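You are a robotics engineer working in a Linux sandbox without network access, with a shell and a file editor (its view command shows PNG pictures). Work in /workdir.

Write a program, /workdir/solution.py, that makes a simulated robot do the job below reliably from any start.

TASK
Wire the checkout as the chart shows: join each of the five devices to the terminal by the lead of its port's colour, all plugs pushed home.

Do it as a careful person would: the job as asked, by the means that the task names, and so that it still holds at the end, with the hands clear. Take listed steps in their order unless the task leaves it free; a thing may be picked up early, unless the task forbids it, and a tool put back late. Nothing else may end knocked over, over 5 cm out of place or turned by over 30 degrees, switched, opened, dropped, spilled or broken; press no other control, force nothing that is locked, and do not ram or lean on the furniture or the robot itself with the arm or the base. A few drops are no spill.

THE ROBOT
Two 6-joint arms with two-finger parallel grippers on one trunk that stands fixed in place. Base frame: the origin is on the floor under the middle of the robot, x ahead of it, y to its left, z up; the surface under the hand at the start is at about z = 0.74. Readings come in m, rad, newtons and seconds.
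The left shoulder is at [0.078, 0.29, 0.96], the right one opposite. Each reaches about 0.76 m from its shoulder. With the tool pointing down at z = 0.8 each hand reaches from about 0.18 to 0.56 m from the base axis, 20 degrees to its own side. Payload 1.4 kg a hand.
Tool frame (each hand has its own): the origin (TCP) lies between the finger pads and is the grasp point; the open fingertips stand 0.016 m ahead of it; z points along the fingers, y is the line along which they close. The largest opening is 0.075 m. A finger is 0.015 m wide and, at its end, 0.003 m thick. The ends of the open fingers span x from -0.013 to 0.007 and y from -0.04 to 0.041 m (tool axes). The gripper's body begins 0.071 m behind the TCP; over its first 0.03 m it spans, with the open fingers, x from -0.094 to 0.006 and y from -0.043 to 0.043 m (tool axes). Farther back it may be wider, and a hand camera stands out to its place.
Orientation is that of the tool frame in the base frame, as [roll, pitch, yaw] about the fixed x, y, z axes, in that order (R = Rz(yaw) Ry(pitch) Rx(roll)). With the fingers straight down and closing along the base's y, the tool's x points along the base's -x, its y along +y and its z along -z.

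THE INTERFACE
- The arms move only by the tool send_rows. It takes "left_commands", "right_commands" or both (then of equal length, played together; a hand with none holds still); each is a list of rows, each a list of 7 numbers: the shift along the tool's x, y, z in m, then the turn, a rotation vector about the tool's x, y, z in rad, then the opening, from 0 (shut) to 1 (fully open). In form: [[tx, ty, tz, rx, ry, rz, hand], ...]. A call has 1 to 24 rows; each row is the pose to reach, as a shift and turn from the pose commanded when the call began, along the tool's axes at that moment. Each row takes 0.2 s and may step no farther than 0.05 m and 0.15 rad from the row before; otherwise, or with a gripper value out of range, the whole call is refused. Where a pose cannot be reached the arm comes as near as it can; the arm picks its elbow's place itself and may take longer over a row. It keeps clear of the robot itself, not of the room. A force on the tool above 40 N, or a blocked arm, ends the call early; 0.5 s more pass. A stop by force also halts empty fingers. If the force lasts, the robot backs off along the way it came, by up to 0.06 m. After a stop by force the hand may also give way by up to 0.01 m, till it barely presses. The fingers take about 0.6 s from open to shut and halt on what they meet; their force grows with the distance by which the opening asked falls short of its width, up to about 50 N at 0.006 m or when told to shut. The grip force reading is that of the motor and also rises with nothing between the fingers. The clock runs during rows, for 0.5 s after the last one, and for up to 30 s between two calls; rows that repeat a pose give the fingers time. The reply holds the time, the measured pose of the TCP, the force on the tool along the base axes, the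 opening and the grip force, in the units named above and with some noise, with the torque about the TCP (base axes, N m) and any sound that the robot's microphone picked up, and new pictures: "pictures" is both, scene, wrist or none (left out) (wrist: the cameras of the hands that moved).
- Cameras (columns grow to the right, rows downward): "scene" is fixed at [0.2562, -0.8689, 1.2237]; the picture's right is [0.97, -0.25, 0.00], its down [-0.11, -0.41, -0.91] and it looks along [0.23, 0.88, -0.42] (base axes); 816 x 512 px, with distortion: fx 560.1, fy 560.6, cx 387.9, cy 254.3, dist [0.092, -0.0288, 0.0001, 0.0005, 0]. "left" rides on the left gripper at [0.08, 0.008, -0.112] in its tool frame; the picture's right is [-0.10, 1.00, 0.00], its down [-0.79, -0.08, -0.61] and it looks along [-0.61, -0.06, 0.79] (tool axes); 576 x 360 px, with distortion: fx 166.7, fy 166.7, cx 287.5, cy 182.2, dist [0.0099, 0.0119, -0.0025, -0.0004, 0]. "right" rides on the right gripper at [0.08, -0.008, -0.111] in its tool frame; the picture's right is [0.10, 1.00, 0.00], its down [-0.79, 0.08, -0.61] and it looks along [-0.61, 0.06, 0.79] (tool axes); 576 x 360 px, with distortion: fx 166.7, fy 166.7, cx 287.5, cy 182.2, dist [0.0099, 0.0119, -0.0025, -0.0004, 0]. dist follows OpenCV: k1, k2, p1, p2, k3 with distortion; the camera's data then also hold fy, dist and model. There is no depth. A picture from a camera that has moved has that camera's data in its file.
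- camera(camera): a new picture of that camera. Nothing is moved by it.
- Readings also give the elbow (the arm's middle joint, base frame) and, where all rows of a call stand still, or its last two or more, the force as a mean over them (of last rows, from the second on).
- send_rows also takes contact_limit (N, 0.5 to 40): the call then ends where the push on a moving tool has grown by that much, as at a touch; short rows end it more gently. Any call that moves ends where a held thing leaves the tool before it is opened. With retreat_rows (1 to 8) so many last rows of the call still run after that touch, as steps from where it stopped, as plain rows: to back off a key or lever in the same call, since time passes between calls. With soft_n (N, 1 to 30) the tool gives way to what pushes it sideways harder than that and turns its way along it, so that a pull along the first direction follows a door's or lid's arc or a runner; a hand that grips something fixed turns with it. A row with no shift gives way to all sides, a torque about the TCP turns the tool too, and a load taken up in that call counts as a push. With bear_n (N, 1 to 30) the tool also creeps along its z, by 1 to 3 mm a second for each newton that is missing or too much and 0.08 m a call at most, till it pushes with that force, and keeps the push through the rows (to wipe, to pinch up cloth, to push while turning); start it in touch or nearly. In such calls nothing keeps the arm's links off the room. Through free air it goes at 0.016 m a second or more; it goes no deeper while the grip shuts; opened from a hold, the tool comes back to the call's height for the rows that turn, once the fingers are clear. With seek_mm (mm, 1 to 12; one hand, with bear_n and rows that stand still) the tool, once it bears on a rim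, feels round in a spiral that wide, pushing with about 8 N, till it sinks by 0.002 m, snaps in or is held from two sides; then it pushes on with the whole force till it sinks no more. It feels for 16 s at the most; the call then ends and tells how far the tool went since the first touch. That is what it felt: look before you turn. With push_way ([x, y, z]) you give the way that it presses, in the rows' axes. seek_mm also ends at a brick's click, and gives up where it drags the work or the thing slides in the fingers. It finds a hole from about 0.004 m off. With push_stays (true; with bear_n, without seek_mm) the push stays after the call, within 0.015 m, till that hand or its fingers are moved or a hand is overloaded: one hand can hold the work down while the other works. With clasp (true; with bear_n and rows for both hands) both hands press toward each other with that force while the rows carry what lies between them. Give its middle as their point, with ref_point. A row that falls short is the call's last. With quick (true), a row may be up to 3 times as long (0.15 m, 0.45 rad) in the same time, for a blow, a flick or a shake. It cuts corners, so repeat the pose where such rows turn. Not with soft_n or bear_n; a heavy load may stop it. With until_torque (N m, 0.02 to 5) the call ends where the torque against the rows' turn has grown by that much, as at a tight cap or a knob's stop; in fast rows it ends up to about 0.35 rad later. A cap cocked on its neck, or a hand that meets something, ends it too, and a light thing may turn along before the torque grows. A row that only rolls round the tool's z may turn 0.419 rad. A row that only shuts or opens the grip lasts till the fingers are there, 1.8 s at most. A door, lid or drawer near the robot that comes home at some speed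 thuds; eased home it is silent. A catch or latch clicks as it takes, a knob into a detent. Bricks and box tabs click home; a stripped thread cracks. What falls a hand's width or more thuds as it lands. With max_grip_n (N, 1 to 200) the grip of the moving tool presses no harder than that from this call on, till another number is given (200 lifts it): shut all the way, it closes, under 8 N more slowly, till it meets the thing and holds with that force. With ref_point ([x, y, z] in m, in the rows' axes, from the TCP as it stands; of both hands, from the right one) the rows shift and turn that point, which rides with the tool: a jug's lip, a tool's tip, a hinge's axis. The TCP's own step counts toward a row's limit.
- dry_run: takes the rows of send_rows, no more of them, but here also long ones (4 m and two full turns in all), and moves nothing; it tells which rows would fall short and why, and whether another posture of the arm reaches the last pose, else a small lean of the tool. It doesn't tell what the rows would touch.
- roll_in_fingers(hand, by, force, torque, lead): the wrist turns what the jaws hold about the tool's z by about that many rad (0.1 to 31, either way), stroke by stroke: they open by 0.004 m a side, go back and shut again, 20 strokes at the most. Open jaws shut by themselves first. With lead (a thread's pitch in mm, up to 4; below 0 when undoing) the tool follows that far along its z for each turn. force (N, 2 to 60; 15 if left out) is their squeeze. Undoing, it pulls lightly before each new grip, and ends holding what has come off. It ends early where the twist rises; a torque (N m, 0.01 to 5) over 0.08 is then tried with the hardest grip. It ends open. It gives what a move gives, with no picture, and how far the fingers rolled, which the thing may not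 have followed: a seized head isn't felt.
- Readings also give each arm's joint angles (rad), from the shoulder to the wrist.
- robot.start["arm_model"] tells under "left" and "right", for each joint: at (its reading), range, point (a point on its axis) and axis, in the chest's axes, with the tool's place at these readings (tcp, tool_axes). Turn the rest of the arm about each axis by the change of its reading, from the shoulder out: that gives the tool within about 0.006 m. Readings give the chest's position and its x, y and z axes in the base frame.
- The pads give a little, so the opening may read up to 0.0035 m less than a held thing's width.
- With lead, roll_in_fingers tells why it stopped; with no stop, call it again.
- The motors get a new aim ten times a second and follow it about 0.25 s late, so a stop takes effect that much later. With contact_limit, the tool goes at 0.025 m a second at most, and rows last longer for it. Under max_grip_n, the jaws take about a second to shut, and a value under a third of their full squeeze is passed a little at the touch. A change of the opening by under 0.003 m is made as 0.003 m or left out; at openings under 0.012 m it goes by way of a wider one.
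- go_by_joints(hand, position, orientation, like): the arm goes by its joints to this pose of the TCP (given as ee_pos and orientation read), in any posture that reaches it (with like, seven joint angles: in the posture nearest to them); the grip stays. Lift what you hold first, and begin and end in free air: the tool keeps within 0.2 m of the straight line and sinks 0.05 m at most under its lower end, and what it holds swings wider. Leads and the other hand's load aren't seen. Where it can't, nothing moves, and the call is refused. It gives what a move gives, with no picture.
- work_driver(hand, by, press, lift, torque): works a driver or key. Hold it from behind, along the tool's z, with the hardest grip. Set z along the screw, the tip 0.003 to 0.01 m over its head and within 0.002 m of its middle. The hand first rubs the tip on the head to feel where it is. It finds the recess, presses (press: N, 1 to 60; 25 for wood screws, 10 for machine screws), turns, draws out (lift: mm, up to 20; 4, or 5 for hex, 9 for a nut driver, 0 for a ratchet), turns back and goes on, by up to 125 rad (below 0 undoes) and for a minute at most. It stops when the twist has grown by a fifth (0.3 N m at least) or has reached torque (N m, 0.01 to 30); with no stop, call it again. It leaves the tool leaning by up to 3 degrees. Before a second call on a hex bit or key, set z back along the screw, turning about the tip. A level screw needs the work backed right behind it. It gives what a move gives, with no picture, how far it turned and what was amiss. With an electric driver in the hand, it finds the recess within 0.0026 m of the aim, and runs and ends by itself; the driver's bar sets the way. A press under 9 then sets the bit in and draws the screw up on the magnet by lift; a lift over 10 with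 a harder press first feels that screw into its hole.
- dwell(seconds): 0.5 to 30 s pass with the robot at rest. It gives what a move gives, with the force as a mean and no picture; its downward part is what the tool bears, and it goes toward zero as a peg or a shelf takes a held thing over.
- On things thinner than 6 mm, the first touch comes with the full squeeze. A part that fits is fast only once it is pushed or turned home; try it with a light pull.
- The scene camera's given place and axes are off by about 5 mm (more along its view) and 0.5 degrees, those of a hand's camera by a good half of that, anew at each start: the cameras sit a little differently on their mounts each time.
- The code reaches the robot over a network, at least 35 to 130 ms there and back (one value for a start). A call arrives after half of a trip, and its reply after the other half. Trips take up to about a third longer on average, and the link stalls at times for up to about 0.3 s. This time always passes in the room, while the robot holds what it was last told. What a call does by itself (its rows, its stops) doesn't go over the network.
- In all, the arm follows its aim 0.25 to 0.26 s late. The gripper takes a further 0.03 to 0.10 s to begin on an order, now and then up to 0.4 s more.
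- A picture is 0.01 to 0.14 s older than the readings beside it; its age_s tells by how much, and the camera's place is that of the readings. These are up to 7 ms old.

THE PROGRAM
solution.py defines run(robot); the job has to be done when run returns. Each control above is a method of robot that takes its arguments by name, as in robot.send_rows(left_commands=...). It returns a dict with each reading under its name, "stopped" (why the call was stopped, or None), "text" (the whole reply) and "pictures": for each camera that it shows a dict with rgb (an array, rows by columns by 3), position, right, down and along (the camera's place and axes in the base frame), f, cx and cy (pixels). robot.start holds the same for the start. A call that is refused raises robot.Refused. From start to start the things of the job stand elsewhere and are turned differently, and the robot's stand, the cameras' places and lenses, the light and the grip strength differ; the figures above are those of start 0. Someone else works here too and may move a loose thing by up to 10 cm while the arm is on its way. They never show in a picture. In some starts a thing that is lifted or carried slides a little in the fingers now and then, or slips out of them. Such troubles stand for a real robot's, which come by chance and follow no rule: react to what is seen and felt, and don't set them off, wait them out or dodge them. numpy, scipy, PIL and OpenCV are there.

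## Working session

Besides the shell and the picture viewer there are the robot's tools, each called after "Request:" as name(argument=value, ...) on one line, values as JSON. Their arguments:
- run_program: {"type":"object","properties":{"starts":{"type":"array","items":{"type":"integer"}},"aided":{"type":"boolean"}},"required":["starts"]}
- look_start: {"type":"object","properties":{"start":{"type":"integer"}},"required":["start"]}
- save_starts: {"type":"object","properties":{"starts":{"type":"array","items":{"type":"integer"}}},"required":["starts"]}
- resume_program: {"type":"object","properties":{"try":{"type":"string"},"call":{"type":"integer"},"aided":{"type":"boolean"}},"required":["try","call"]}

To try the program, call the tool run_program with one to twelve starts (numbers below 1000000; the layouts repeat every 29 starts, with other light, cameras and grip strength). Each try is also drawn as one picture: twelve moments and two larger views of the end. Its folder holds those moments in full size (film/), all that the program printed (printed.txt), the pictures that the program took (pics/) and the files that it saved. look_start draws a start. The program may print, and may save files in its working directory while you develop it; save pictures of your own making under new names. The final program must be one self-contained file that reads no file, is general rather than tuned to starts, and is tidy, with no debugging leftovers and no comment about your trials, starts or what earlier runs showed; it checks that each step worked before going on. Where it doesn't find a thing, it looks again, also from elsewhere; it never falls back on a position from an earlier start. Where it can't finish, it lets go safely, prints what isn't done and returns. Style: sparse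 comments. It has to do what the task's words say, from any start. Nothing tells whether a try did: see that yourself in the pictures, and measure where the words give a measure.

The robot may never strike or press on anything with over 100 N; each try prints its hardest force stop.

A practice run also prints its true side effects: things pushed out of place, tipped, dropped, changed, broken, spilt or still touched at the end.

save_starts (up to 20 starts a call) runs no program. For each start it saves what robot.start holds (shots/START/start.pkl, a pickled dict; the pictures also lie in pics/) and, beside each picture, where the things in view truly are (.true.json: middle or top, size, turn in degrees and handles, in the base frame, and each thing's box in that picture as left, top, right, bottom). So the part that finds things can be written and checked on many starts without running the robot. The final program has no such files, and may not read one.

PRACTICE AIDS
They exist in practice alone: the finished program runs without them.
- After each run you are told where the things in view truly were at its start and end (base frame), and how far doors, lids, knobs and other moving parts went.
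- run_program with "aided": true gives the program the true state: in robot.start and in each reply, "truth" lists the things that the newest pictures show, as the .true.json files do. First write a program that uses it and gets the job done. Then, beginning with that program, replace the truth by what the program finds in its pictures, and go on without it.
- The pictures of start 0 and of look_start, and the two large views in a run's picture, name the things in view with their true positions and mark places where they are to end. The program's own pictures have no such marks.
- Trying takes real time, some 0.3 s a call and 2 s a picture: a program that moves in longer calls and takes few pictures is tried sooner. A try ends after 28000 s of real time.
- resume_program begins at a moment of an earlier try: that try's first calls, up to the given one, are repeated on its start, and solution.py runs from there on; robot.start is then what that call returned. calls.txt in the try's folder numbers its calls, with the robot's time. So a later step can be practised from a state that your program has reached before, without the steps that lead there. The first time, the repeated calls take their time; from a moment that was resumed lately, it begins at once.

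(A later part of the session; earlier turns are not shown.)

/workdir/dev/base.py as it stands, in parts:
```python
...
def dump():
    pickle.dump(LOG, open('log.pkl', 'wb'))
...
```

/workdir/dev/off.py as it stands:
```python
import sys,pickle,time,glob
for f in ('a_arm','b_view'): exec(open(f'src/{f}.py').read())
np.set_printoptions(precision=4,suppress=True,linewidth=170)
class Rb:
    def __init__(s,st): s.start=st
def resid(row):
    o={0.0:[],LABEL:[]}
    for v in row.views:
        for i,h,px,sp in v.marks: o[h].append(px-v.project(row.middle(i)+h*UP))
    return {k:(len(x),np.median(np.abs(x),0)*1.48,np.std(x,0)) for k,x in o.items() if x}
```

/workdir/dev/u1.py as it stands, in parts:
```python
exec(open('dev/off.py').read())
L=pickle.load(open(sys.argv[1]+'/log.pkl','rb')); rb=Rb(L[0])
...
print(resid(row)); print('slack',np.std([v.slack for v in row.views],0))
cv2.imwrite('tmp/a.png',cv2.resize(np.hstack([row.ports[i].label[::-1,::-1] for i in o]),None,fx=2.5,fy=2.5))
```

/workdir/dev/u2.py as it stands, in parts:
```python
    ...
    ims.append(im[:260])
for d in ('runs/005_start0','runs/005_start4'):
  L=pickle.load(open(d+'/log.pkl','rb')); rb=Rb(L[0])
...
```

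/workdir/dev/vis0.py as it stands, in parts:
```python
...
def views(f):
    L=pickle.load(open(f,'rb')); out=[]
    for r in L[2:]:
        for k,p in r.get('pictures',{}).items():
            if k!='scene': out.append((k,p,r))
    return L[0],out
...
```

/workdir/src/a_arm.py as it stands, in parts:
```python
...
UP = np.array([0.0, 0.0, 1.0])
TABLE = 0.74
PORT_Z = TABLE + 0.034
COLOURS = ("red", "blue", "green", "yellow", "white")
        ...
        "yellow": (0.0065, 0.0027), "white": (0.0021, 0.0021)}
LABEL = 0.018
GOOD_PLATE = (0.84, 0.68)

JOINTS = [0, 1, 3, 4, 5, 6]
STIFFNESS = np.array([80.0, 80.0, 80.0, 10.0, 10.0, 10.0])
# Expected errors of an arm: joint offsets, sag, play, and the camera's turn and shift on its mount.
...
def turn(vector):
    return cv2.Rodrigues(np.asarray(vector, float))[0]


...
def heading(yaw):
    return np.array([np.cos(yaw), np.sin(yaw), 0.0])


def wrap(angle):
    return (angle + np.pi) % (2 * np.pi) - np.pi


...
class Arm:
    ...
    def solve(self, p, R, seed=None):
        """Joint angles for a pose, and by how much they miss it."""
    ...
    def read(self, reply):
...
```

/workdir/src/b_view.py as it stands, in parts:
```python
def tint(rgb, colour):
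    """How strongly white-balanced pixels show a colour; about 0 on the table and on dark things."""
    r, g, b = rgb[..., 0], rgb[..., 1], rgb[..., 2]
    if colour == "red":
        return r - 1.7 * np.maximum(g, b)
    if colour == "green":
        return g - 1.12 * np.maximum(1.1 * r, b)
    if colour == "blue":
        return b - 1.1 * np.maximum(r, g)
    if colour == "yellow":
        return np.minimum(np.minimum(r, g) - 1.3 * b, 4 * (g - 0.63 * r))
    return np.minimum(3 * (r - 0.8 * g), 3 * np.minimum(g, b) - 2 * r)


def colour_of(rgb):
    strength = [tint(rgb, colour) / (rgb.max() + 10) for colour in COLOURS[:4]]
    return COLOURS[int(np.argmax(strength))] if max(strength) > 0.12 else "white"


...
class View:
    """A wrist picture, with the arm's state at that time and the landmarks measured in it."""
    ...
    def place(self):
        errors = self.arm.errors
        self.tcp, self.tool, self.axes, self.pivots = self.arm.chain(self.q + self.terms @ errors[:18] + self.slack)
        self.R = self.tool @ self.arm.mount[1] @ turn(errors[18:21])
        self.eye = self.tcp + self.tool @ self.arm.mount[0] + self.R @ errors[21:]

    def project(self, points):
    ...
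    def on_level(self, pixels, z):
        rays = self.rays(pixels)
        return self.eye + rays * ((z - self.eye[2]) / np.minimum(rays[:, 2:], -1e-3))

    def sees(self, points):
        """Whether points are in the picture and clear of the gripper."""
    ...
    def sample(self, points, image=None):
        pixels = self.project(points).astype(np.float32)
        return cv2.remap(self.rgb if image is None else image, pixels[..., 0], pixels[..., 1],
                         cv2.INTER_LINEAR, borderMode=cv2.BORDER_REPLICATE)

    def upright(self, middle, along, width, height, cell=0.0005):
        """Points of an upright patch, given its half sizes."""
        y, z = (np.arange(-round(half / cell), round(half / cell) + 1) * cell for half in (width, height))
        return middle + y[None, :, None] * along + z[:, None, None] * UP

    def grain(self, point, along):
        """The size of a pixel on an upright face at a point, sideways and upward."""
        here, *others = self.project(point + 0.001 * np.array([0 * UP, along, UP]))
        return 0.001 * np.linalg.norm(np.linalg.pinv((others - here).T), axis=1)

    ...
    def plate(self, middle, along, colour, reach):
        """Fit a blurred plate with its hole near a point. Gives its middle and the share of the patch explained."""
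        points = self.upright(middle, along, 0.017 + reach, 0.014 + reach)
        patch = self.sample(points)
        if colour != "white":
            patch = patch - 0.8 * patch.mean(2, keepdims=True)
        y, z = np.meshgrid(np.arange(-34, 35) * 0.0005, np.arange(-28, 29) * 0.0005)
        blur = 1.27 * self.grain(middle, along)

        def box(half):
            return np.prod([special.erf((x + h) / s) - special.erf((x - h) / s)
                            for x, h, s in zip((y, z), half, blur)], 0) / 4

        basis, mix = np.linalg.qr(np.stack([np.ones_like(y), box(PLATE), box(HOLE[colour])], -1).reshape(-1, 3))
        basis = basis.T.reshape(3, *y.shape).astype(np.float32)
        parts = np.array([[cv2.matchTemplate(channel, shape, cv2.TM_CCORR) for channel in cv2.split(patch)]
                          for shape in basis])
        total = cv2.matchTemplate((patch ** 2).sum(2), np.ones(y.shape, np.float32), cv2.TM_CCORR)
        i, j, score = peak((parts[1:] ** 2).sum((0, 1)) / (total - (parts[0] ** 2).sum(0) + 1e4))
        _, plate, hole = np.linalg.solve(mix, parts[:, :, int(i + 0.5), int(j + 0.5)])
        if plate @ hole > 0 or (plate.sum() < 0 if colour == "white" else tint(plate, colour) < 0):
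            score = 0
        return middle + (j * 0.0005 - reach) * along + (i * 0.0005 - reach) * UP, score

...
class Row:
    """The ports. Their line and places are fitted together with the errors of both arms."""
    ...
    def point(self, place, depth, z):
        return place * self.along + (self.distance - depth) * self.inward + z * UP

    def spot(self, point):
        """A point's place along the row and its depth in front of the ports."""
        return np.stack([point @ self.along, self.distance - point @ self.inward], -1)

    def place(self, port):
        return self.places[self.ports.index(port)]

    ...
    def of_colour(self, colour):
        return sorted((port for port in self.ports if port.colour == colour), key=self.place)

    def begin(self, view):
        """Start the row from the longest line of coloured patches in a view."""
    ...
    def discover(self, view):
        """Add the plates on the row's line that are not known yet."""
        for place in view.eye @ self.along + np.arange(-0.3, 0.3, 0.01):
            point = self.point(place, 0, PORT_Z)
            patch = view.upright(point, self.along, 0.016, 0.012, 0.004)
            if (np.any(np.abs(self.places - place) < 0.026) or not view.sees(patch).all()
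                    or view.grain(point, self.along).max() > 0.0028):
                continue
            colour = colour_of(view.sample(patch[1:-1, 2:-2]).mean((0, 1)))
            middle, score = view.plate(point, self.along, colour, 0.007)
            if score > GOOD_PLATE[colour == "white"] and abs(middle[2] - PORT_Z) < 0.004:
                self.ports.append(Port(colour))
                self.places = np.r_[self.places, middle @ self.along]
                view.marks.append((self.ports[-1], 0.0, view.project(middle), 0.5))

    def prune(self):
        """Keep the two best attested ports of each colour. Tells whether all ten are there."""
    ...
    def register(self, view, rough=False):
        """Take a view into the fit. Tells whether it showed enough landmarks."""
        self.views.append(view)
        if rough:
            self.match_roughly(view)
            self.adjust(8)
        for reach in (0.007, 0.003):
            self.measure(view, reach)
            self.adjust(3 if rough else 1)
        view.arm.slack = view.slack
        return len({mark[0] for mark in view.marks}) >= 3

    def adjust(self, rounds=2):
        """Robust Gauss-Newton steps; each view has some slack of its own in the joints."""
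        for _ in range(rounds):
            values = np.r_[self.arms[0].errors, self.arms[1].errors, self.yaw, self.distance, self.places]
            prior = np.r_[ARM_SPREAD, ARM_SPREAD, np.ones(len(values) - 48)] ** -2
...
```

View /workdir/tmp/b.png

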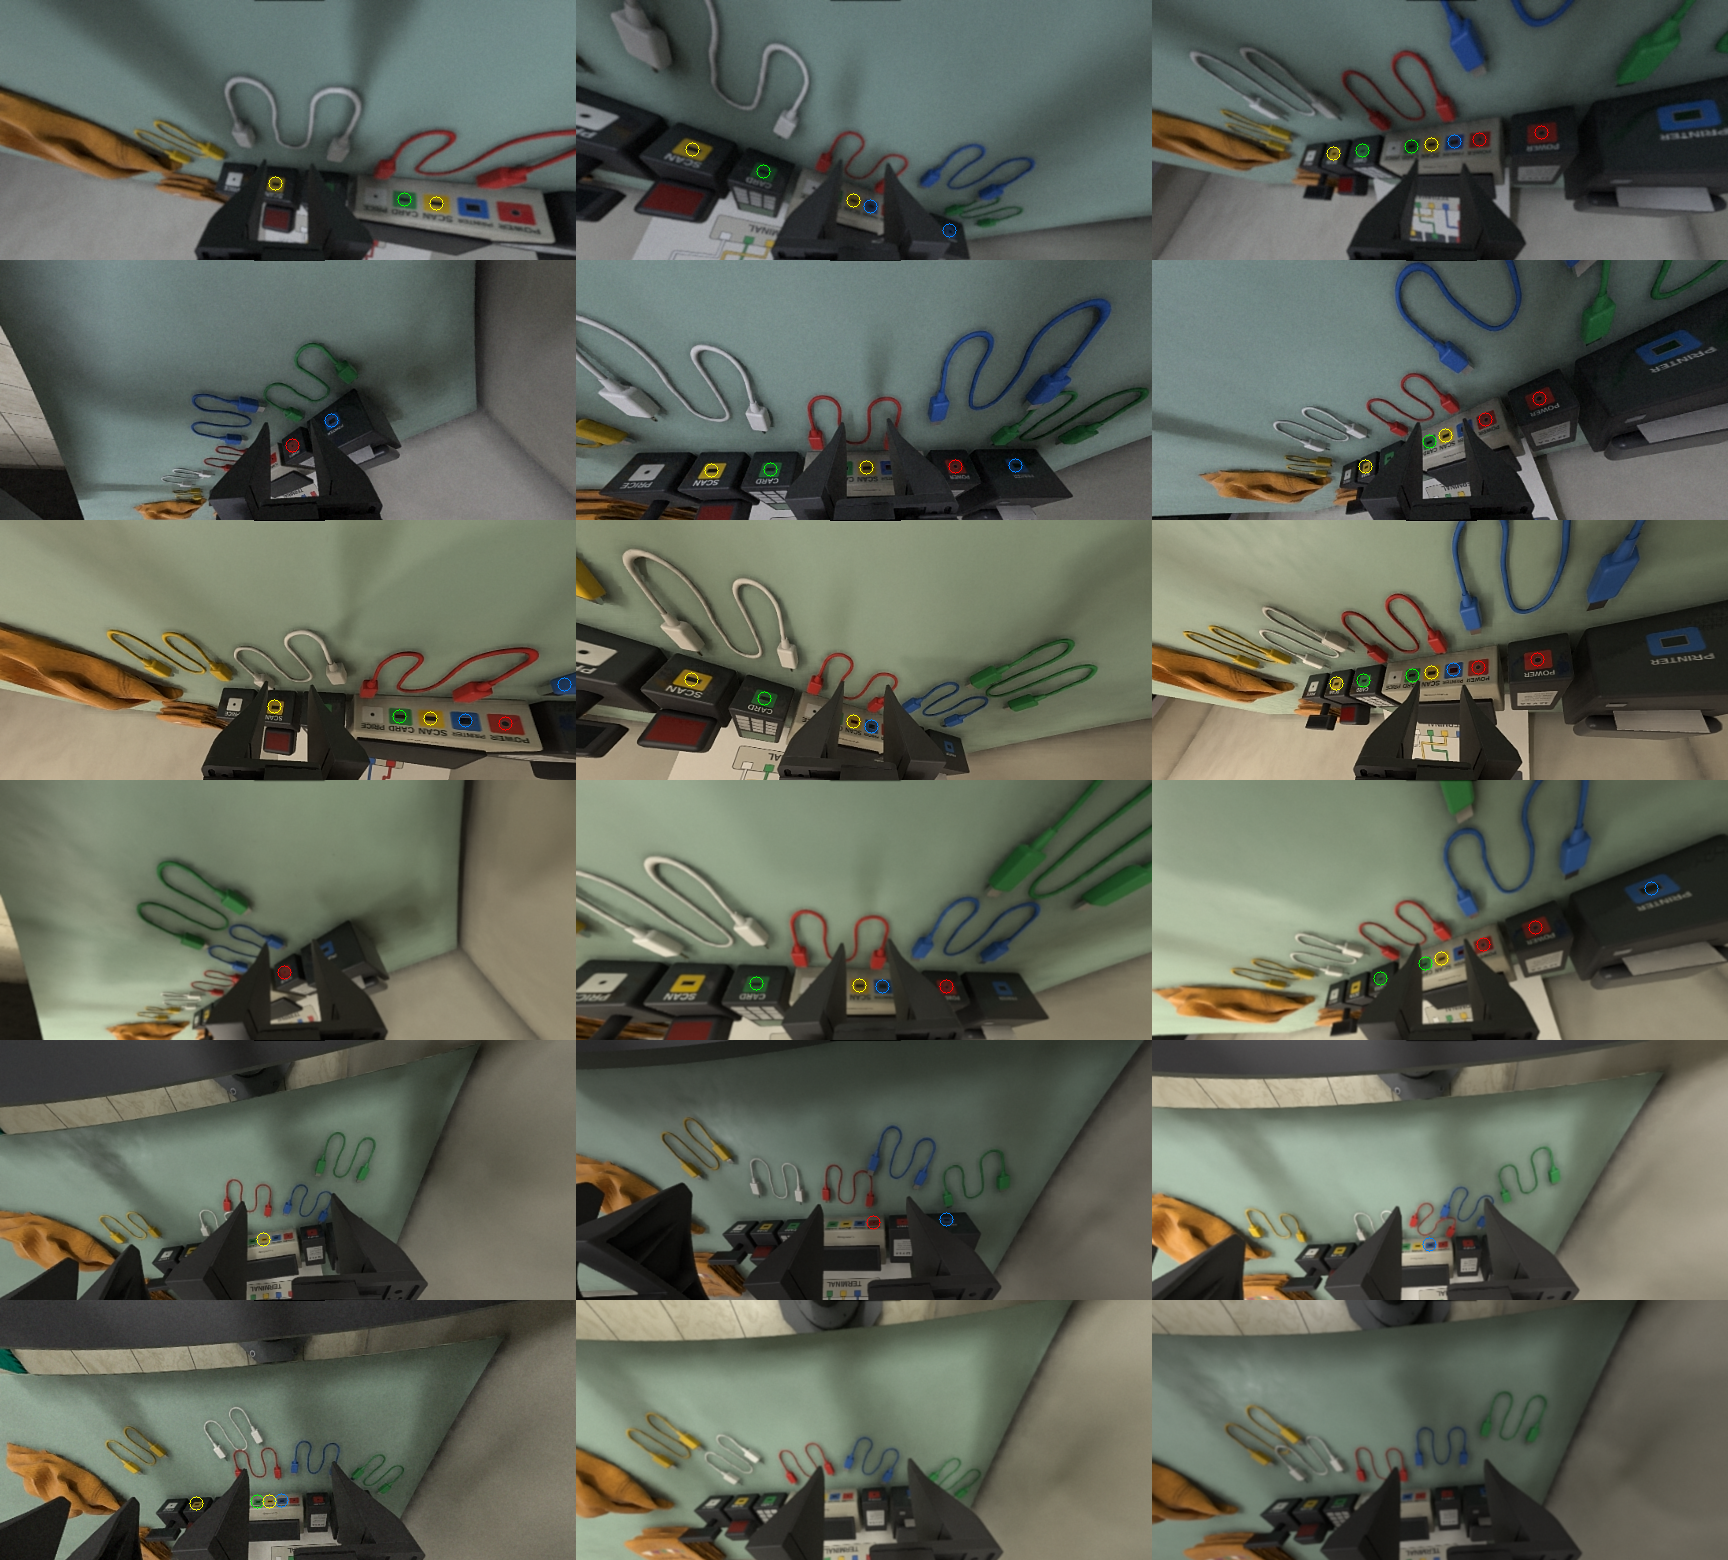

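```bash
cd /workdir; python3 - <<'E'
s=open('src/b_view.py').read()
s=s.replace('''            patch = view.upright(point, self.along, 0.016, 0.012, 0.004)
            if (np.any(np.abs(self.places - place) < 0.026) or not view.sees(patch).all()
                    or view.grain(point, self.along).max() > 0.0028):
                continue
            colour = colour_of(view.sample(patch[1:-1, 2:-2]).mean((0, 1)))
            middle, score = view.plate(point, self.along, colour, 0.007)
            if score > GOOD_PLATE[colour == "white"] and abs(middle[2] - PORT_Z) < 0.004:
''','''            patch = view.upright(0 * UP, self.along, 0.008, 0.008, 0.004)
            if (np.any(np.abs(self.places - place) < 0.026) or not view.sees(point + 1.8 * patch).all()
                    or view.grain(point, self.along).max() > 0.0028):
                continue
            colour = colour_of(view.sample(point + patch))
            middle, score = view.plate(point, self.along, colour, 0.007)
            if (score > GOOD_PLATE[colour == "white"] and abs(middle[2] - PORT_Z) < 0.004
                    and colour == colour_of(view.sample(middle + patch))):
''')
s=s.replace('''def colour_of(rgb):
''','''def colour_of(patch):
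    rgb = patch.mean((0, 1))
''')
s=s.replace('''        view.arm.slack = view.slack
''','''        view.arm.slack = view.slack
        counter = self.point(view.eye @ self.along + np.linspace(-0.25, 0.25, 40)[:, None, None],
                             np.linspace(0.01, 0.2, 20)[:, None], TABLE)
        if view.sees(counter).sum() > 100:
            colour = np.median(view.sample(counter)[view.sees(counter)], 0)
            view.rgb *= (COUNTER_RGB / colour).astype(np.float32)
''')
open('src/b_view.py','w').write(s)
s=open('src/a_arm.py').read()
s=s.replace('LABEL = 0.018\n','LABEL = 0.018\nCOUNTER_RGB = np.array([107.0, 130.0, 120.0])\n'); open('src/a_arm.py','w').write(s)
E
cat >> dev/off.py <<'E'
def replay(d):
    L=pickle.load(open(d+'/log.pkl','rb')); rb=Rb(L[0])
    A=[Arm(rb,'left'),Arm(rb,'right')]; row=Row(A); n={'left':0,'right':0}
    for r in L[2:]:
        for a in A: a.read(r)
        for a in A:
            if a.name in r.get('pictures',{}):
                v=View(a,r['pictures'][a.name]); v.reply=r
                if not row.ports: row.begin(v); continue
                n[a.name]+=1
                if row.register(v,n[a.name]<5) and n[a.name]<12: row.discover(v)
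    print(row.prune(),resid(row)); row.adjust(); row.truth=L[0].get('truth')
    return row
E
cat > dev/u3.py <<'E'
exec(open('dev/off.py').read())
rows=[]
for d in ('runs/005_start0','runs/005_start4'):
    row=replay(d); pickle.dump(row,open(d+'/row.pkl','wb'))
    for col in COLOURS:
      for t in [t for t in row.truth if t['name']==col+' plug'][:1]:
        C=np.array(t['centre']); a=np.radians(t['yaw']+90); e1=heading(a); e2=heading(a+np.pi/2)
        sc=[(v.eye-C)[2]/np.linalg.norm(v.eye-C)**2*v.sees(C+np.outer([-.04,0,.03],e1)).all() for v in row.views]
        line=[]
        for i in np.argsort(sc)[::-1][[0,3]]:
            v=row.views[i]; s,w=np.meshgrid(np.arange(-.05,.04,.0002),np.arange(.018,-.018,-.0002))
            im=v.sample(C+s[...,None]*e1+w[...,None]*e2); tt=np.repeat(tint(im,col)[...,None]*1.5+40,3,2)
            im=np.clip(im[...,::-1]*1.2,0,255).astype(np.uint8).copy()
            for m in range(0,450,50): cv2.line(im,(m,0),(m,8+8*(m==250)),(0,255,255))
            cv2.putText(im,str(np.round([(v.eye-C)@e1,(v.eye-C)@e2,(v.eye-C)[2]],3)),(2,175),0,0.4,(255,255,255))
            line+=[im,np.clip(tt,0,255).astype(np.uint8)]
        rows.append(np.hstack(line))
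cv2.imwrite('tmp/a.png',np.vstack(rows))
E
python3 dev/u3.py
```

```text
False {0.0: (244, array([0.1261, 0.0989]), array([0.2244, 0.1501])), 0.018: (186, array([0.1574, 0.1501]), array([0.1963, 0.1433]))}
False {0.0: (239, array([0.0946, 0.0949]), array([1.0579, 0.5294])), 0.018: (136, array([0.1146, 0.0868]), array([0.1326, 0.0957]))}
```

View /workdir/tmp/a.png

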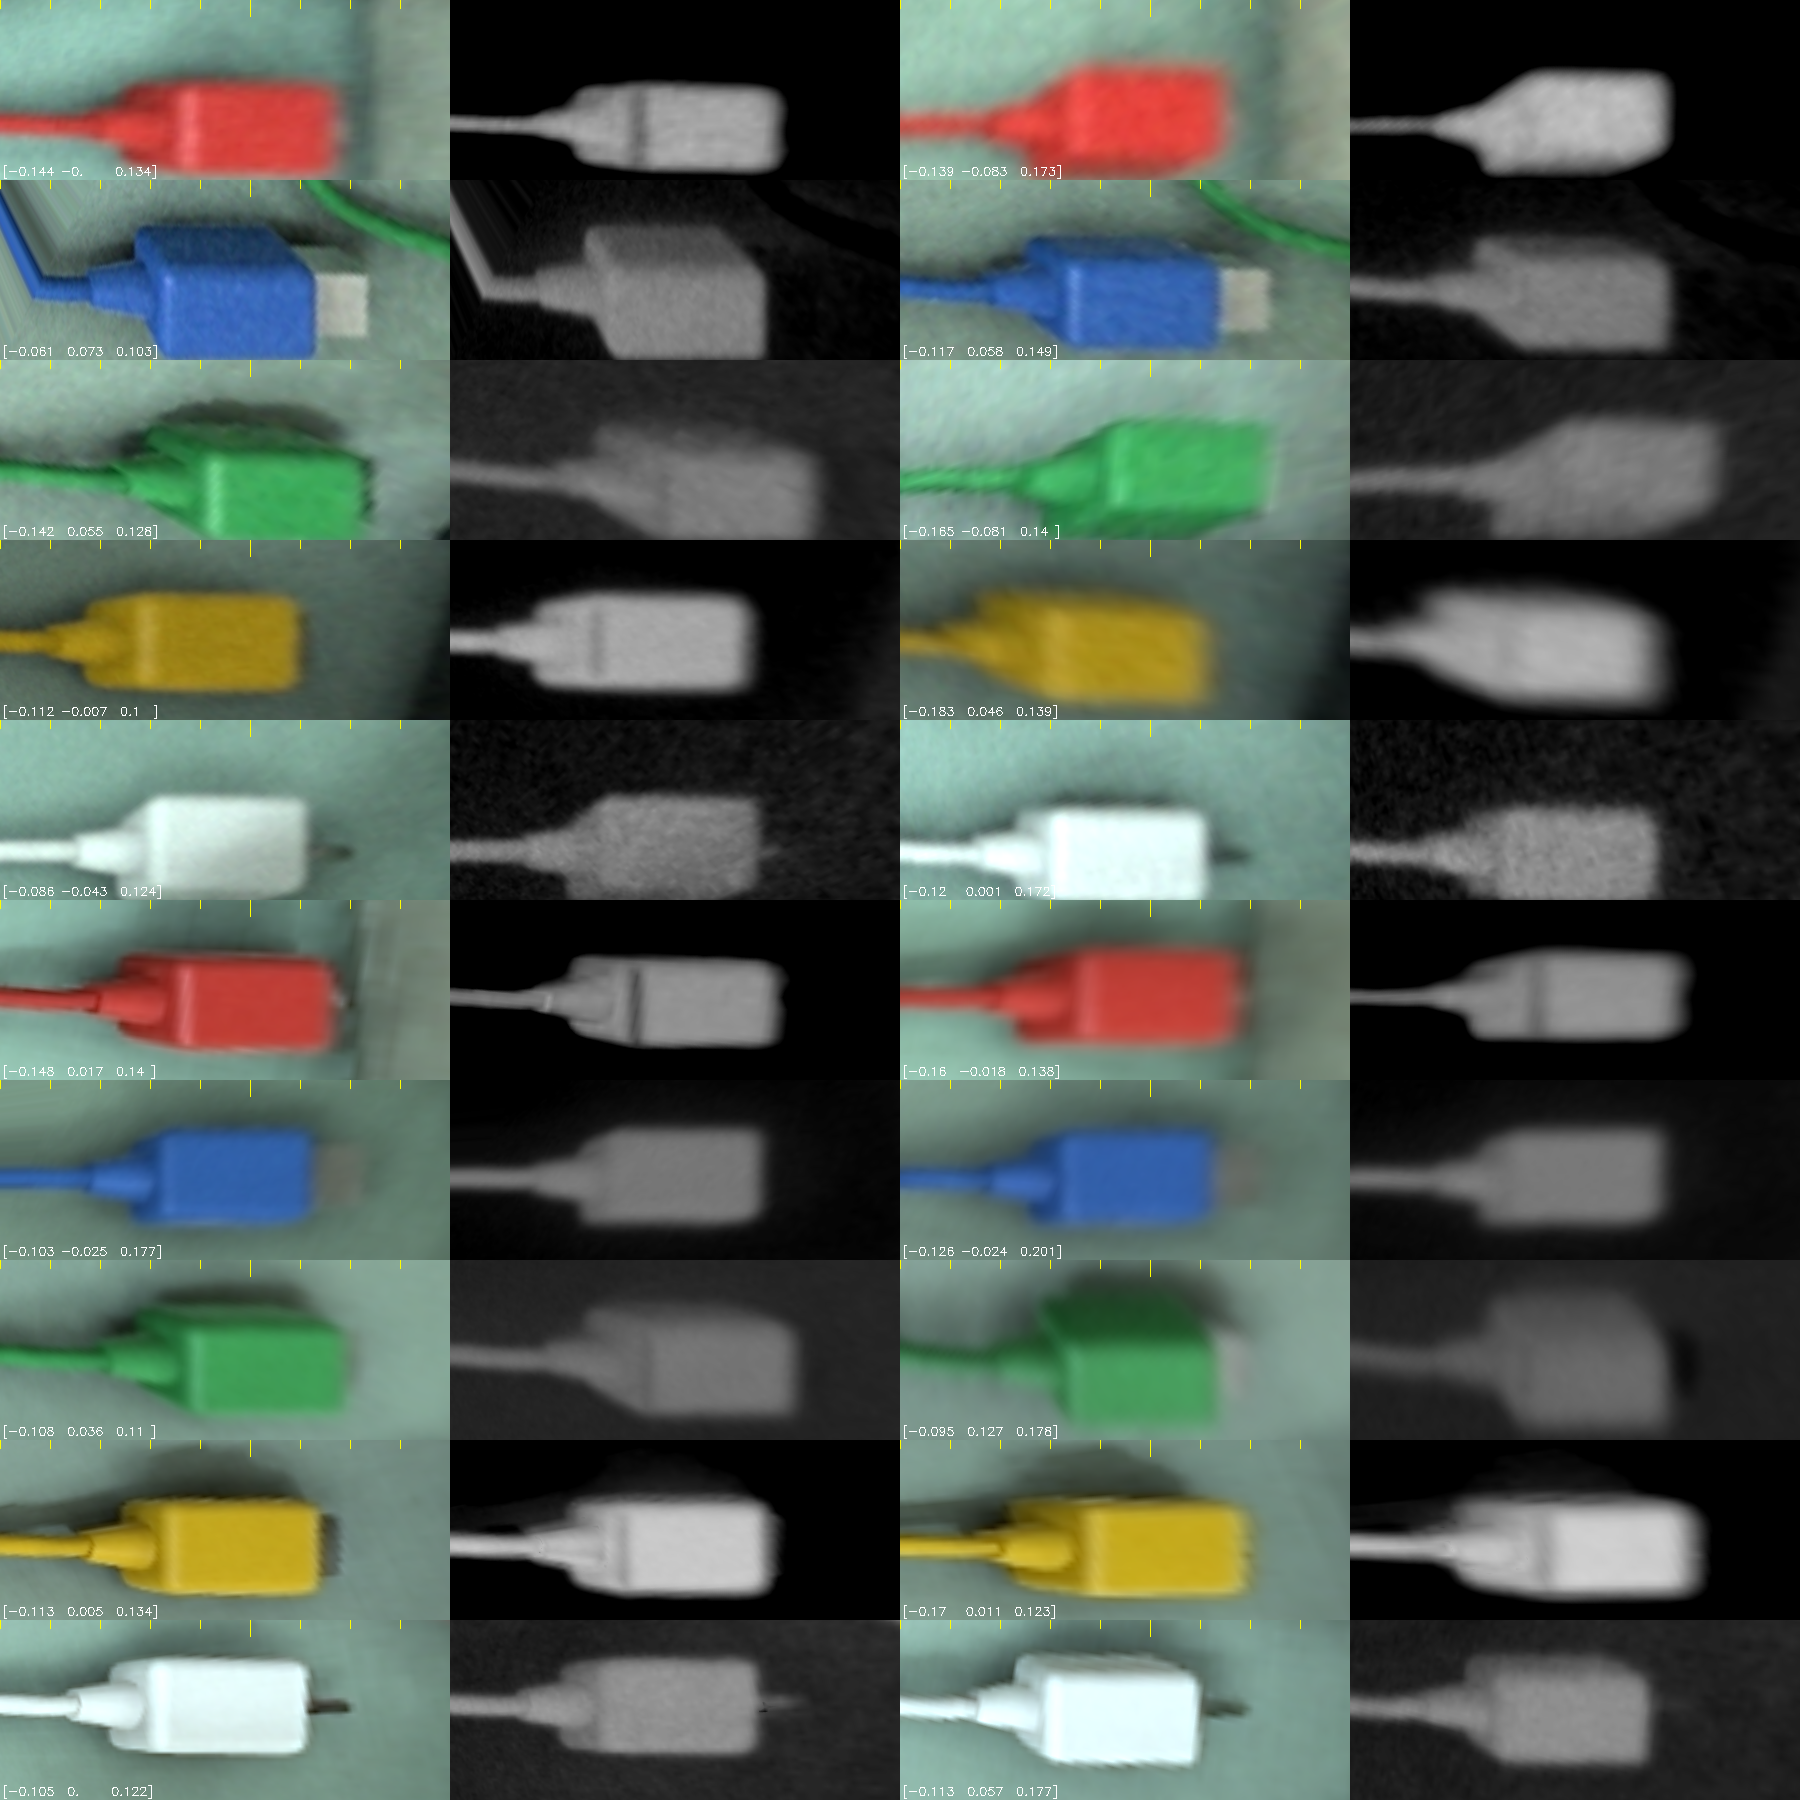

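```bash
cd /workdir; sed -i 's/3 \* (r - 0.8 \* g)/3 * (r - 0.83 * g)/' src/b_view.py; cat > src/c_plug.py <<'E'
class Plug:
    """A plug's body: its middle, and axes that point to the tip, to its left and up."""

    def __init__(self, colour, middle, axes, score=0.0):
        self.colour, self.middle, self.axes, self.score = colour, middle, axes, score

    @property
    def yaw(self):
        return np.arctan2(self.axes[1, 0], self.axes[0, 0])

    @property
    def tip(self):
        return self.middle + self.axes[:, 0] * (BODY[0] + PIN[self.colour])


def box_corners(half):
    return np.array([[x, y, z] for x in (-1, 1) for y in (-1, 1) for z in (-1, 1)]) * half


def plug_shape(yaw, lean):
    """A lying plug as it shows on a millimetre map of the counter, for a line of sight with that lean."""
    shape = np.zeros((71, 71), np.uint8)
    boot = np.vstack([box_corners([0, half, half]) - [x, 0, 0] for x, half in ((0.014, 0.0042), (0.026, 0.0028))])
    for part in (box_corners(BODY - 0.0004), boot, box_corners([0.004, 0.0018, 0.0018]) - [0.029, 0, 0]):
        part = part @ turn(yaw * UP).T
        flat = (part[:, :2] + part[:, 2:] * lean) * 1000 + 35
        cv2.fillConvexPoly(shape, cv2.convexHull(np.int32(flat * 16)), 255, cv2.LINE_AA, 4)
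    return cv2.GaussianBlur(shape.astype(np.float32), (0, 0), 1.2)


def colour_mask(view, colour):
    """From 0 to 1: how surely each pixel belongs to a lead of that colour."""
    rgb = cv2.GaussianBlur(view.rgb, (0, 0), 0.6)
    return np.clip(tint(rgb, colour) / (rgb.max(2) + 25) / FULL_TINT[colour], 0, 1).astype(np.float32)


def find_plugs(view, row, colour):
    """The plugs of a colour that lie on the counter in a view, best first."""
    level = TABLE + BODY[2]
    x, y = np.meshgrid(*(np.arange(-340, 341) * 0.001 + centre for centre in view.eye[:2]))
    ground = np.dstack([x, y, np.full(x.shape, level)])
    chart = view.sample(ground, colour_mask(view, colour))
    room = ndimage.gaussian_filter(ndimage.distance_transform_edt(chart > 0.5), 2)
    seated = [row.point(row.place(port), BODY[0], PORT_Z) for port in row.of_colour(colour) if port.filled]
    plugs = []
    for i, j in np.argwhere((room == ndimage.maximum_filter(room, 21)) & (room > 5) & (room < 18)):
        point = ground[i, j]
        lean = (point - view.eye)[:2] / (view.eye[2] - level)
        if min(i, j, 680 - i, 680 - j) < 48 or np.linalg.norm(lean) > 2 or not view.sees(point):
            continue
        if row.spot(point)[1] < 0.004 or any(
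                np.linalg.norm(view.on_level(view.project(at), level)[0] - point) < 0.012 for at in seated):
            continue
        window = chart[i - 47:i + 48, j - 47:j + 48]
        score, (dj, di), yaw = max(
            (*cv2.minMaxLoc(cv2.matchTemplate(window, plug_shape(yaw, lean), cv2.TM_CCOEFF_NORMED))[1::2], yaw)
            for yaw in np.arange(-np.pi, np.pi, np.pi / 18))
        plug = Plug(colour, ground[i + di - 12, j + dj - 12], turn(yaw * UP), score)
        if score > 0.6:
            plug = fit_plug([view], plug, LYING)
            if plug.score > 0.55 and view.sees(plug.middle + box_corners(BODY) @ plug.axes.T).all():
                plug.score *= score
                plugs.append(plug)
    plugs.sort(key=lambda plug: -plug.score)
    return [plug for i, plug in enumerate(plugs)
            if all(np.linalg.norm(plug.middle - other.middle) > 0.015 for other in plugs[:i])]


def outline_misses(view, plug, strength, reach):
    """Points of the body's outline, their outward directions in the picture, and where the edge is found."""
    corners = plug.middle + box_corners(BODY - ROUNDING) @ plug.axes.T
    pixels = view.project(corners)
    hull = cv2.convexHull(pixels.astype(np.float32), returnPoints=False)[:, 0]
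    points, normals = [], []
    for a, b in zip(hull, np.roll(hull, -1)):
        edge = pixels[b] - pixels[a]
        count = int(np.linalg.norm(edge) / 1.5)
        for share in (np.arange(count) + 0.5) / max(count, 1):
            points.append(corners[a] + share * (corners[b] - corners[a]))
            normals.append(np.array([edge[1], -edge[0]]) / np.linalg.norm(edge))
    points, normals = np.array(points), np.array(normals)
    slope = (view.project(points[:, None] + 1e-5 * np.eye(3)) - view.project(points)[:, None]) / 1e-5
    slope = np.einsum("nij,nj->ni", slope, normals)
    steps = np.arange(-reach - 1.5, reach + 1.6, 0.25)
    offsets = ROUNDING * np.linalg.norm(slope, axis=1)[:, None] + steps
    at = (view.project(points)[:, None] + offsets[..., None] * normals[:, None]).astype(np.float32)
    fall = -ndimage.gaussian_filter1d(cv2.remap(strength, at[..., 0], at[..., 1], cv2.INTER_CUBIC), 2.5, order=1)
    top = fall[:, 6:-6].argmax(1) + 6
    before, height, after = (fall[np.arange(len(top)), top + k] for k in (-1, 0, 1))
    miss = steps[top] + 0.125 * (before - after) / np.minimum(before - 2 * height + after, -1e-6)
    sharp = np.clip(height / max(np.percentile(height, 70), 1e-3), 0, 1) * (height >= np.maximum(before, after))
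    return points, slope, miss, sharp * (sharp > 0.3)


def fit_plug(views, plug, spread):
    """Fit the body's outline. Spread says how far it may shift and turn in its own axes; the score is the share met."""
    strengths = [cv2.GaussianBlur(tint(view.rgb, plug.colour), (0, 0), 0.6) for view in views]
    fitted, change = plug, np.zeros(6)
    for reach in (4, 3, 2, 1.5, 1.5):
        points, slope, miss, sharp = (np.concatenate(part) for part in zip(
            *(outline_misses(view, fitted, strength, reach) for view, strength in zip(views, strengths))))
        J = np.c_[slope @ plug.axes, np.cross(points - fitted.middle, slope) @ plug.axes]
        step = np.zeros(6)
        for _ in range(3):
            weight = (sharp / 0.5) ** 2 / (1 + ((miss - J @ step) / (0.3 * reach)) ** 2)
            step = np.linalg.solve((J.T * weight) @ J + np.diag(spread ** -2), J.T @ (weight * miss) - change / spread ** 2)
        change += step
        fitted = Plug(plug.colour, plug.middle + plug.axes @ change[:3], plug.axes @ turn(change[3:]),
                      np.mean((sharp > 0) & (np.abs(miss - J @ step) < 0.8)))
    return fitted


E
python3 - <<'E'
s=open('src/a_arm.py').read()
s=s.replace('''
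JOINTS =''','''
# Half sizes of a plug's body, and the length of the metal in front of it.
BODY = np.array([0.014, 0.009, 0.008])
ROUNDING = 0.0015
PIN = {"red": 0.010, "blue": 0.014, "green": 0.010, "yellow": 0.010, "white": 0.015}
FULL_TINT = {"red": 0.3, "blue": 0.25, "green": 0.16, "yellow": 0.35, "white": 0.2}
LYING = np.array([0.01, 0.01, 1e-5, 1e-3, 1e-3, 0.2])

JOINTS =''',1); open('src/a_arm.py','w').write(s)
E
sed -i "s/('a_arm','b_view')/('a_arm','b_view','c_plug')/" dev/off.py
cat > dev/u4.py <<'E'
exec(open('dev/off.py').read())
for d in ('runs/005_start0','runs/005_start4'):
    row=pickle.load(open(d+'/row.pkl','rb')); print([(p.colour,p.seen,round(row.place(p),3)) for p in row.ports])
    T=[t for t in row.truth if 'plug' in t['name']]; E={i:[] for i in range(len(T))}; t0=time.time(); ed=[]
    for v in row.views[::2]:
        for c in COLOURS:
            for p in find_plugs(v,row,c):
                ds=[np.linalg.norm(p.middle-t['centre']) if t['name']==c+' plug' else 9 for t in T]; i=int(np.argmin(ds))
                if ds[i]>0.025: print('false',c,p.middle,p.score,v.arm.name,v.eye); continue
                a=np.radians(T[i]['yaw']+90); e=(p.middle-T[i]['centre'])@turn(a*UP)
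                E[i].append([e[0]*1000,e[1]*1000,np.degrees(wrap(p.yaw-a)),p.score])
                pts,sl,ms,sh=outline_misses(v,p,cv2.GaussianBlur(tint(v.rgb,c),(0,0),.6),1.5)
                n=sl/np.linalg.norm(sl,axis=1)[:,None]@p.axes
                ed+=[(*np.abs(k),m/np.linalg.norm(s_)*1000,COLOURS.index(c)) for k,m,s_,w in zip(n,ms,sl,sh) if w>.5 and abs(m)<1.2]
    print((time.time()-t0)/len(row.views[::2]))
    for i,e in E.items():
        e=np.array(e)
        if len(e): print(T[i]['name'],len(e),np.median(e,0).round(2),e.std(0).round(2),e[:,3].min().round(2))
    ed=np.array(ed)
    for k,c in enumerate(COLOURS):
        e=ed[ed[:,4]==k]; print(c,'dims',np.linalg.lstsq(e[:,:3],e[:,3],rcond=None)[0],e[:,3].mean())
E
python3 dev/u4.py
```

```text
[('red', 61, np.float64(0.073)), ('red', 60, np.float64(0.144)), ('blue', 64, np.float64(0.037)), ('blue', 35, np.float64(0.246)), ('green', 58, np.float64(-0.036)), ('green', 52, np.float64(-0.145)), ('yellow', 14, np.float64(-0.226)), ('white', 53, np.float64(-0.072)), ('white', 52, np.float64(-0.305))]
0.4052341779073079
blue plug 11 [-6.06 -3.15 -0.43  0.55] [0.72 0.34 0.81 0.12] 0.49
blue plug 13 [-8.44 -3.72 -1.48  0.59] [0.93 0.45 1.39 0.1 ] 0.53
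red plug 11 [-6.05 -7.05 -1.74  0.72] [0.33 0.3  3.78 0.08] 0.54
red plug 9 [-8.14 -6.79 -0.64  0.62] [ 0.53  0.57 55.12  0.07] 0.53
green plug 10 [-1.11 -6.66 -0.92  0.65] [0.57 0.36 1.1  0.07] 0.6
green plug 11 [-2.54 -6.37 -1.51  0.71] [0.36 0.42 2.15 0.1 ] 0.56
yellow plug 8 [-13.47  -2.51  -0.58   0.71] [0.45 0.53 1.41 0.12] 0.48
yellow plug 2 [-16.02  -2.47  -0.56   0.7 ] [0.01 0.15 0.34 0.04] 0.65
white plug 14 [-8.55 -8.35 -0.95  0.66] [0.62 1.   1.4  0.07] 0.53
white plug 7 [-10.21  -8.7   -1.16   0.73] [0.37 0.36 0.78 0.08] 0.55
red dims [ 0.5376 -0.359  -0.5674] -0.3300089910077334
blue dims [ 0.3526 -0.2864 -0.1877] -0.11735387997640873
green dims [ 0.3765 -0.3645 -0.4082] -0.2728163962760625
yellow dims [ 0.4681 -0.3371 -0.203 ] -0.13897169561921716
white dims [ 0.4787 -0.1964 -0.1616] -0.03727009122796924
[('red', 64, np.float64(0.073)), ('red', 64, np.float64(0.144)), ('blue', 70, np.float64(0.037)), ('blue', 39, np.float64(0.246)), ('green', 58, np.float64(-0.035)), ('green', 48, np.float64(-0.144)), ('white', 59, np.float64(-0.071)), ('white', 47, np.float64(-0.305))]
0.46872475412156844
blue plug 15 [-6.5  -1.5   0.97  0.64] [0.84 0.56 1.82 0.12] 0.52
blue plug 17 [-7.42 -1.57 -0.12  0.73] [0.3  0.24 1.42 0.1 ] 0.51
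red plug 17 [-6.78 -1.45  0.22  0.7 ] [ 0.26  0.34 41.35  0.11] 0.45
red plug 15 [-7.41 -1.74 -0.29  0.73] [0.3  0.26 3.   0.11] 0.53
green plug 5 [-4.52  0.67  0.69  0.55] [0.79 0.9  1.59 0.03] 0.5
green plug 4 [-4.96 -0.24  1.47  0.54] [0.98 0.93 2.15 0.04] 0.46
yellow plug 7 [-7.02 -3.18  1.17  0.62] [0.6  0.21 0.7  0.13] 0.46
yellow plug 2 [-7.56 -3.3   0.78  0.79] [0.35 0.18 0.45 0.1 ] 0.69
white plug 16 [-9.35  0.61 -0.21  0.74] [0.38 1.11 1.67 0.08] 0.55
white plug 9 [-9.82 -0.23 -0.41  0.7 ] [0.19 0.2  1.08 0.12] 0.51
red dims [ 0.4828 -0.3255 -0.5799] -0.30490449024119093
blue dims [ 0.3951 -0.3153 -0.3868] -0.2342486970747076
green dims [ 0.3539 -0.2749 -0.4034] -0.2649818708817705
yellow dims [ 0.3599 -0.304   0.0027] -0.05440019065932301
white dims [ 0.3447 -0.2004 -0.1482] -0.09751307421181747
```

```bash
cd /workdir; python3 - <<'E'
s=open('src/b_view.py').read()
s=s.replace('if plate @ hole > 0 or (plate.sum() < 0 if colour == "white" else tint(plate, colour) < 0):','if plate @ hole > 0 or colour == "white" and plate.sum() < 0:')
open('src/b_view.py','w').write(s)
s=open('dev/u4.py').read()
s=s.replace("np.linalg.lstsq(e[:,:3],e[:,3],rcond=None)[0]","np.linalg.lstsq(np.c_[e[:,:3],1-e[:,:3].sum(1)],e[:,3],rcond=None)[0]")
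s=s.replace("                pts,sl","                if abs(E[i][-1][2])>20: print('flip',c,p.score,(v.eye-p.middle)@turn(a*UP))\n                pts,sl")
open('dev/u4.py','w').write(s)
E
python3 dev/u3.py; python3 dev/u4.py | grep -v plug
```

```text
True {0.0: (295, array([0.1179, 0.0954]), array([0.2075, 0.1328])), 0.018: (211, array([0.1673, 0.1481]), array([0.2135, 0.1416]))}
True {0.0: (300, array([0.0941, 0.0927]), array([0.9495, 0.4765])), 0.018: (177, array([0.1128, 0.1055]), array([0.1344, 0.1067]))}
[('red', 61, np.float64(0.073)), ('red', 60, np.float64(0.144)), ('blue', 65, np.float64(0.037)), ('blue', 34, np.float64(0.246)), ('green', 58, np.float64(-0.035)), ('green', 52, np.float64(-0.145)), ('yellow', 60, np.float64(0.0)), ('yellow', 56, np.float64(-0.225)), ('white', 53, np.float64(-0.072)), ('white', 52, np.float64(-0.305))]
flip red 0.571818063336034 [-0.1902 -0.1657  0.1314]
0.3988101129178648
red dims [ 0.5986 -0.3117 -0.5081  0.2053] -0.33134115630153954
blue dims [ 0.3526 -0.2939 -0.1799  0.0009] -0.11895956281291534
green dims [ 0.3184 -0.4013 -0.4552 -0.2053] -0.26717460103757124
yellow dims [ 0.7713 -0.1207  0.1942  1.1548] -0.1405459029439562
white dims [ 0.6872 -0.0581  0.0883  0.7434] -0.03793340151396519
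[('red', 64, np.float64(0.073)), ('red', 64, np.float64(0.144)), ('blue', 70, np.float64(0.037)), ('blue', 39, np.float64(0.246)), ('green', 58, np.float64(-0.035)), ('green', 48, np.float64(-0.144)), ('yellow', 63, np.float64(0.001)), ('yellow', 52, np.float64(-0.224)), ('white', 58, np.float64(-0.071)), ('white', 46, np.float64(-0.304))]
flip red 0.7276268248204831 [-0.2466 -0.0919  0.1728]
0.4750451953322799
red dims [ 0.5384 -0.3185 -0.6001  0.0779] -0.32046949023293136
blue dims [ 0.4234 -0.2908 -0.3409  0.131 ] -0.23651749159512087
green dims [0.6959 0.1131 0.0105 1.4279] -0.2301084227112849
yellow dims [ 0.3147 -0.3137 -0.0214 -0.0863] -0.053885264490637894
white dims [ 0.3577 -0.2018 -0.1303  0.0377] -0.09880019197736255
```

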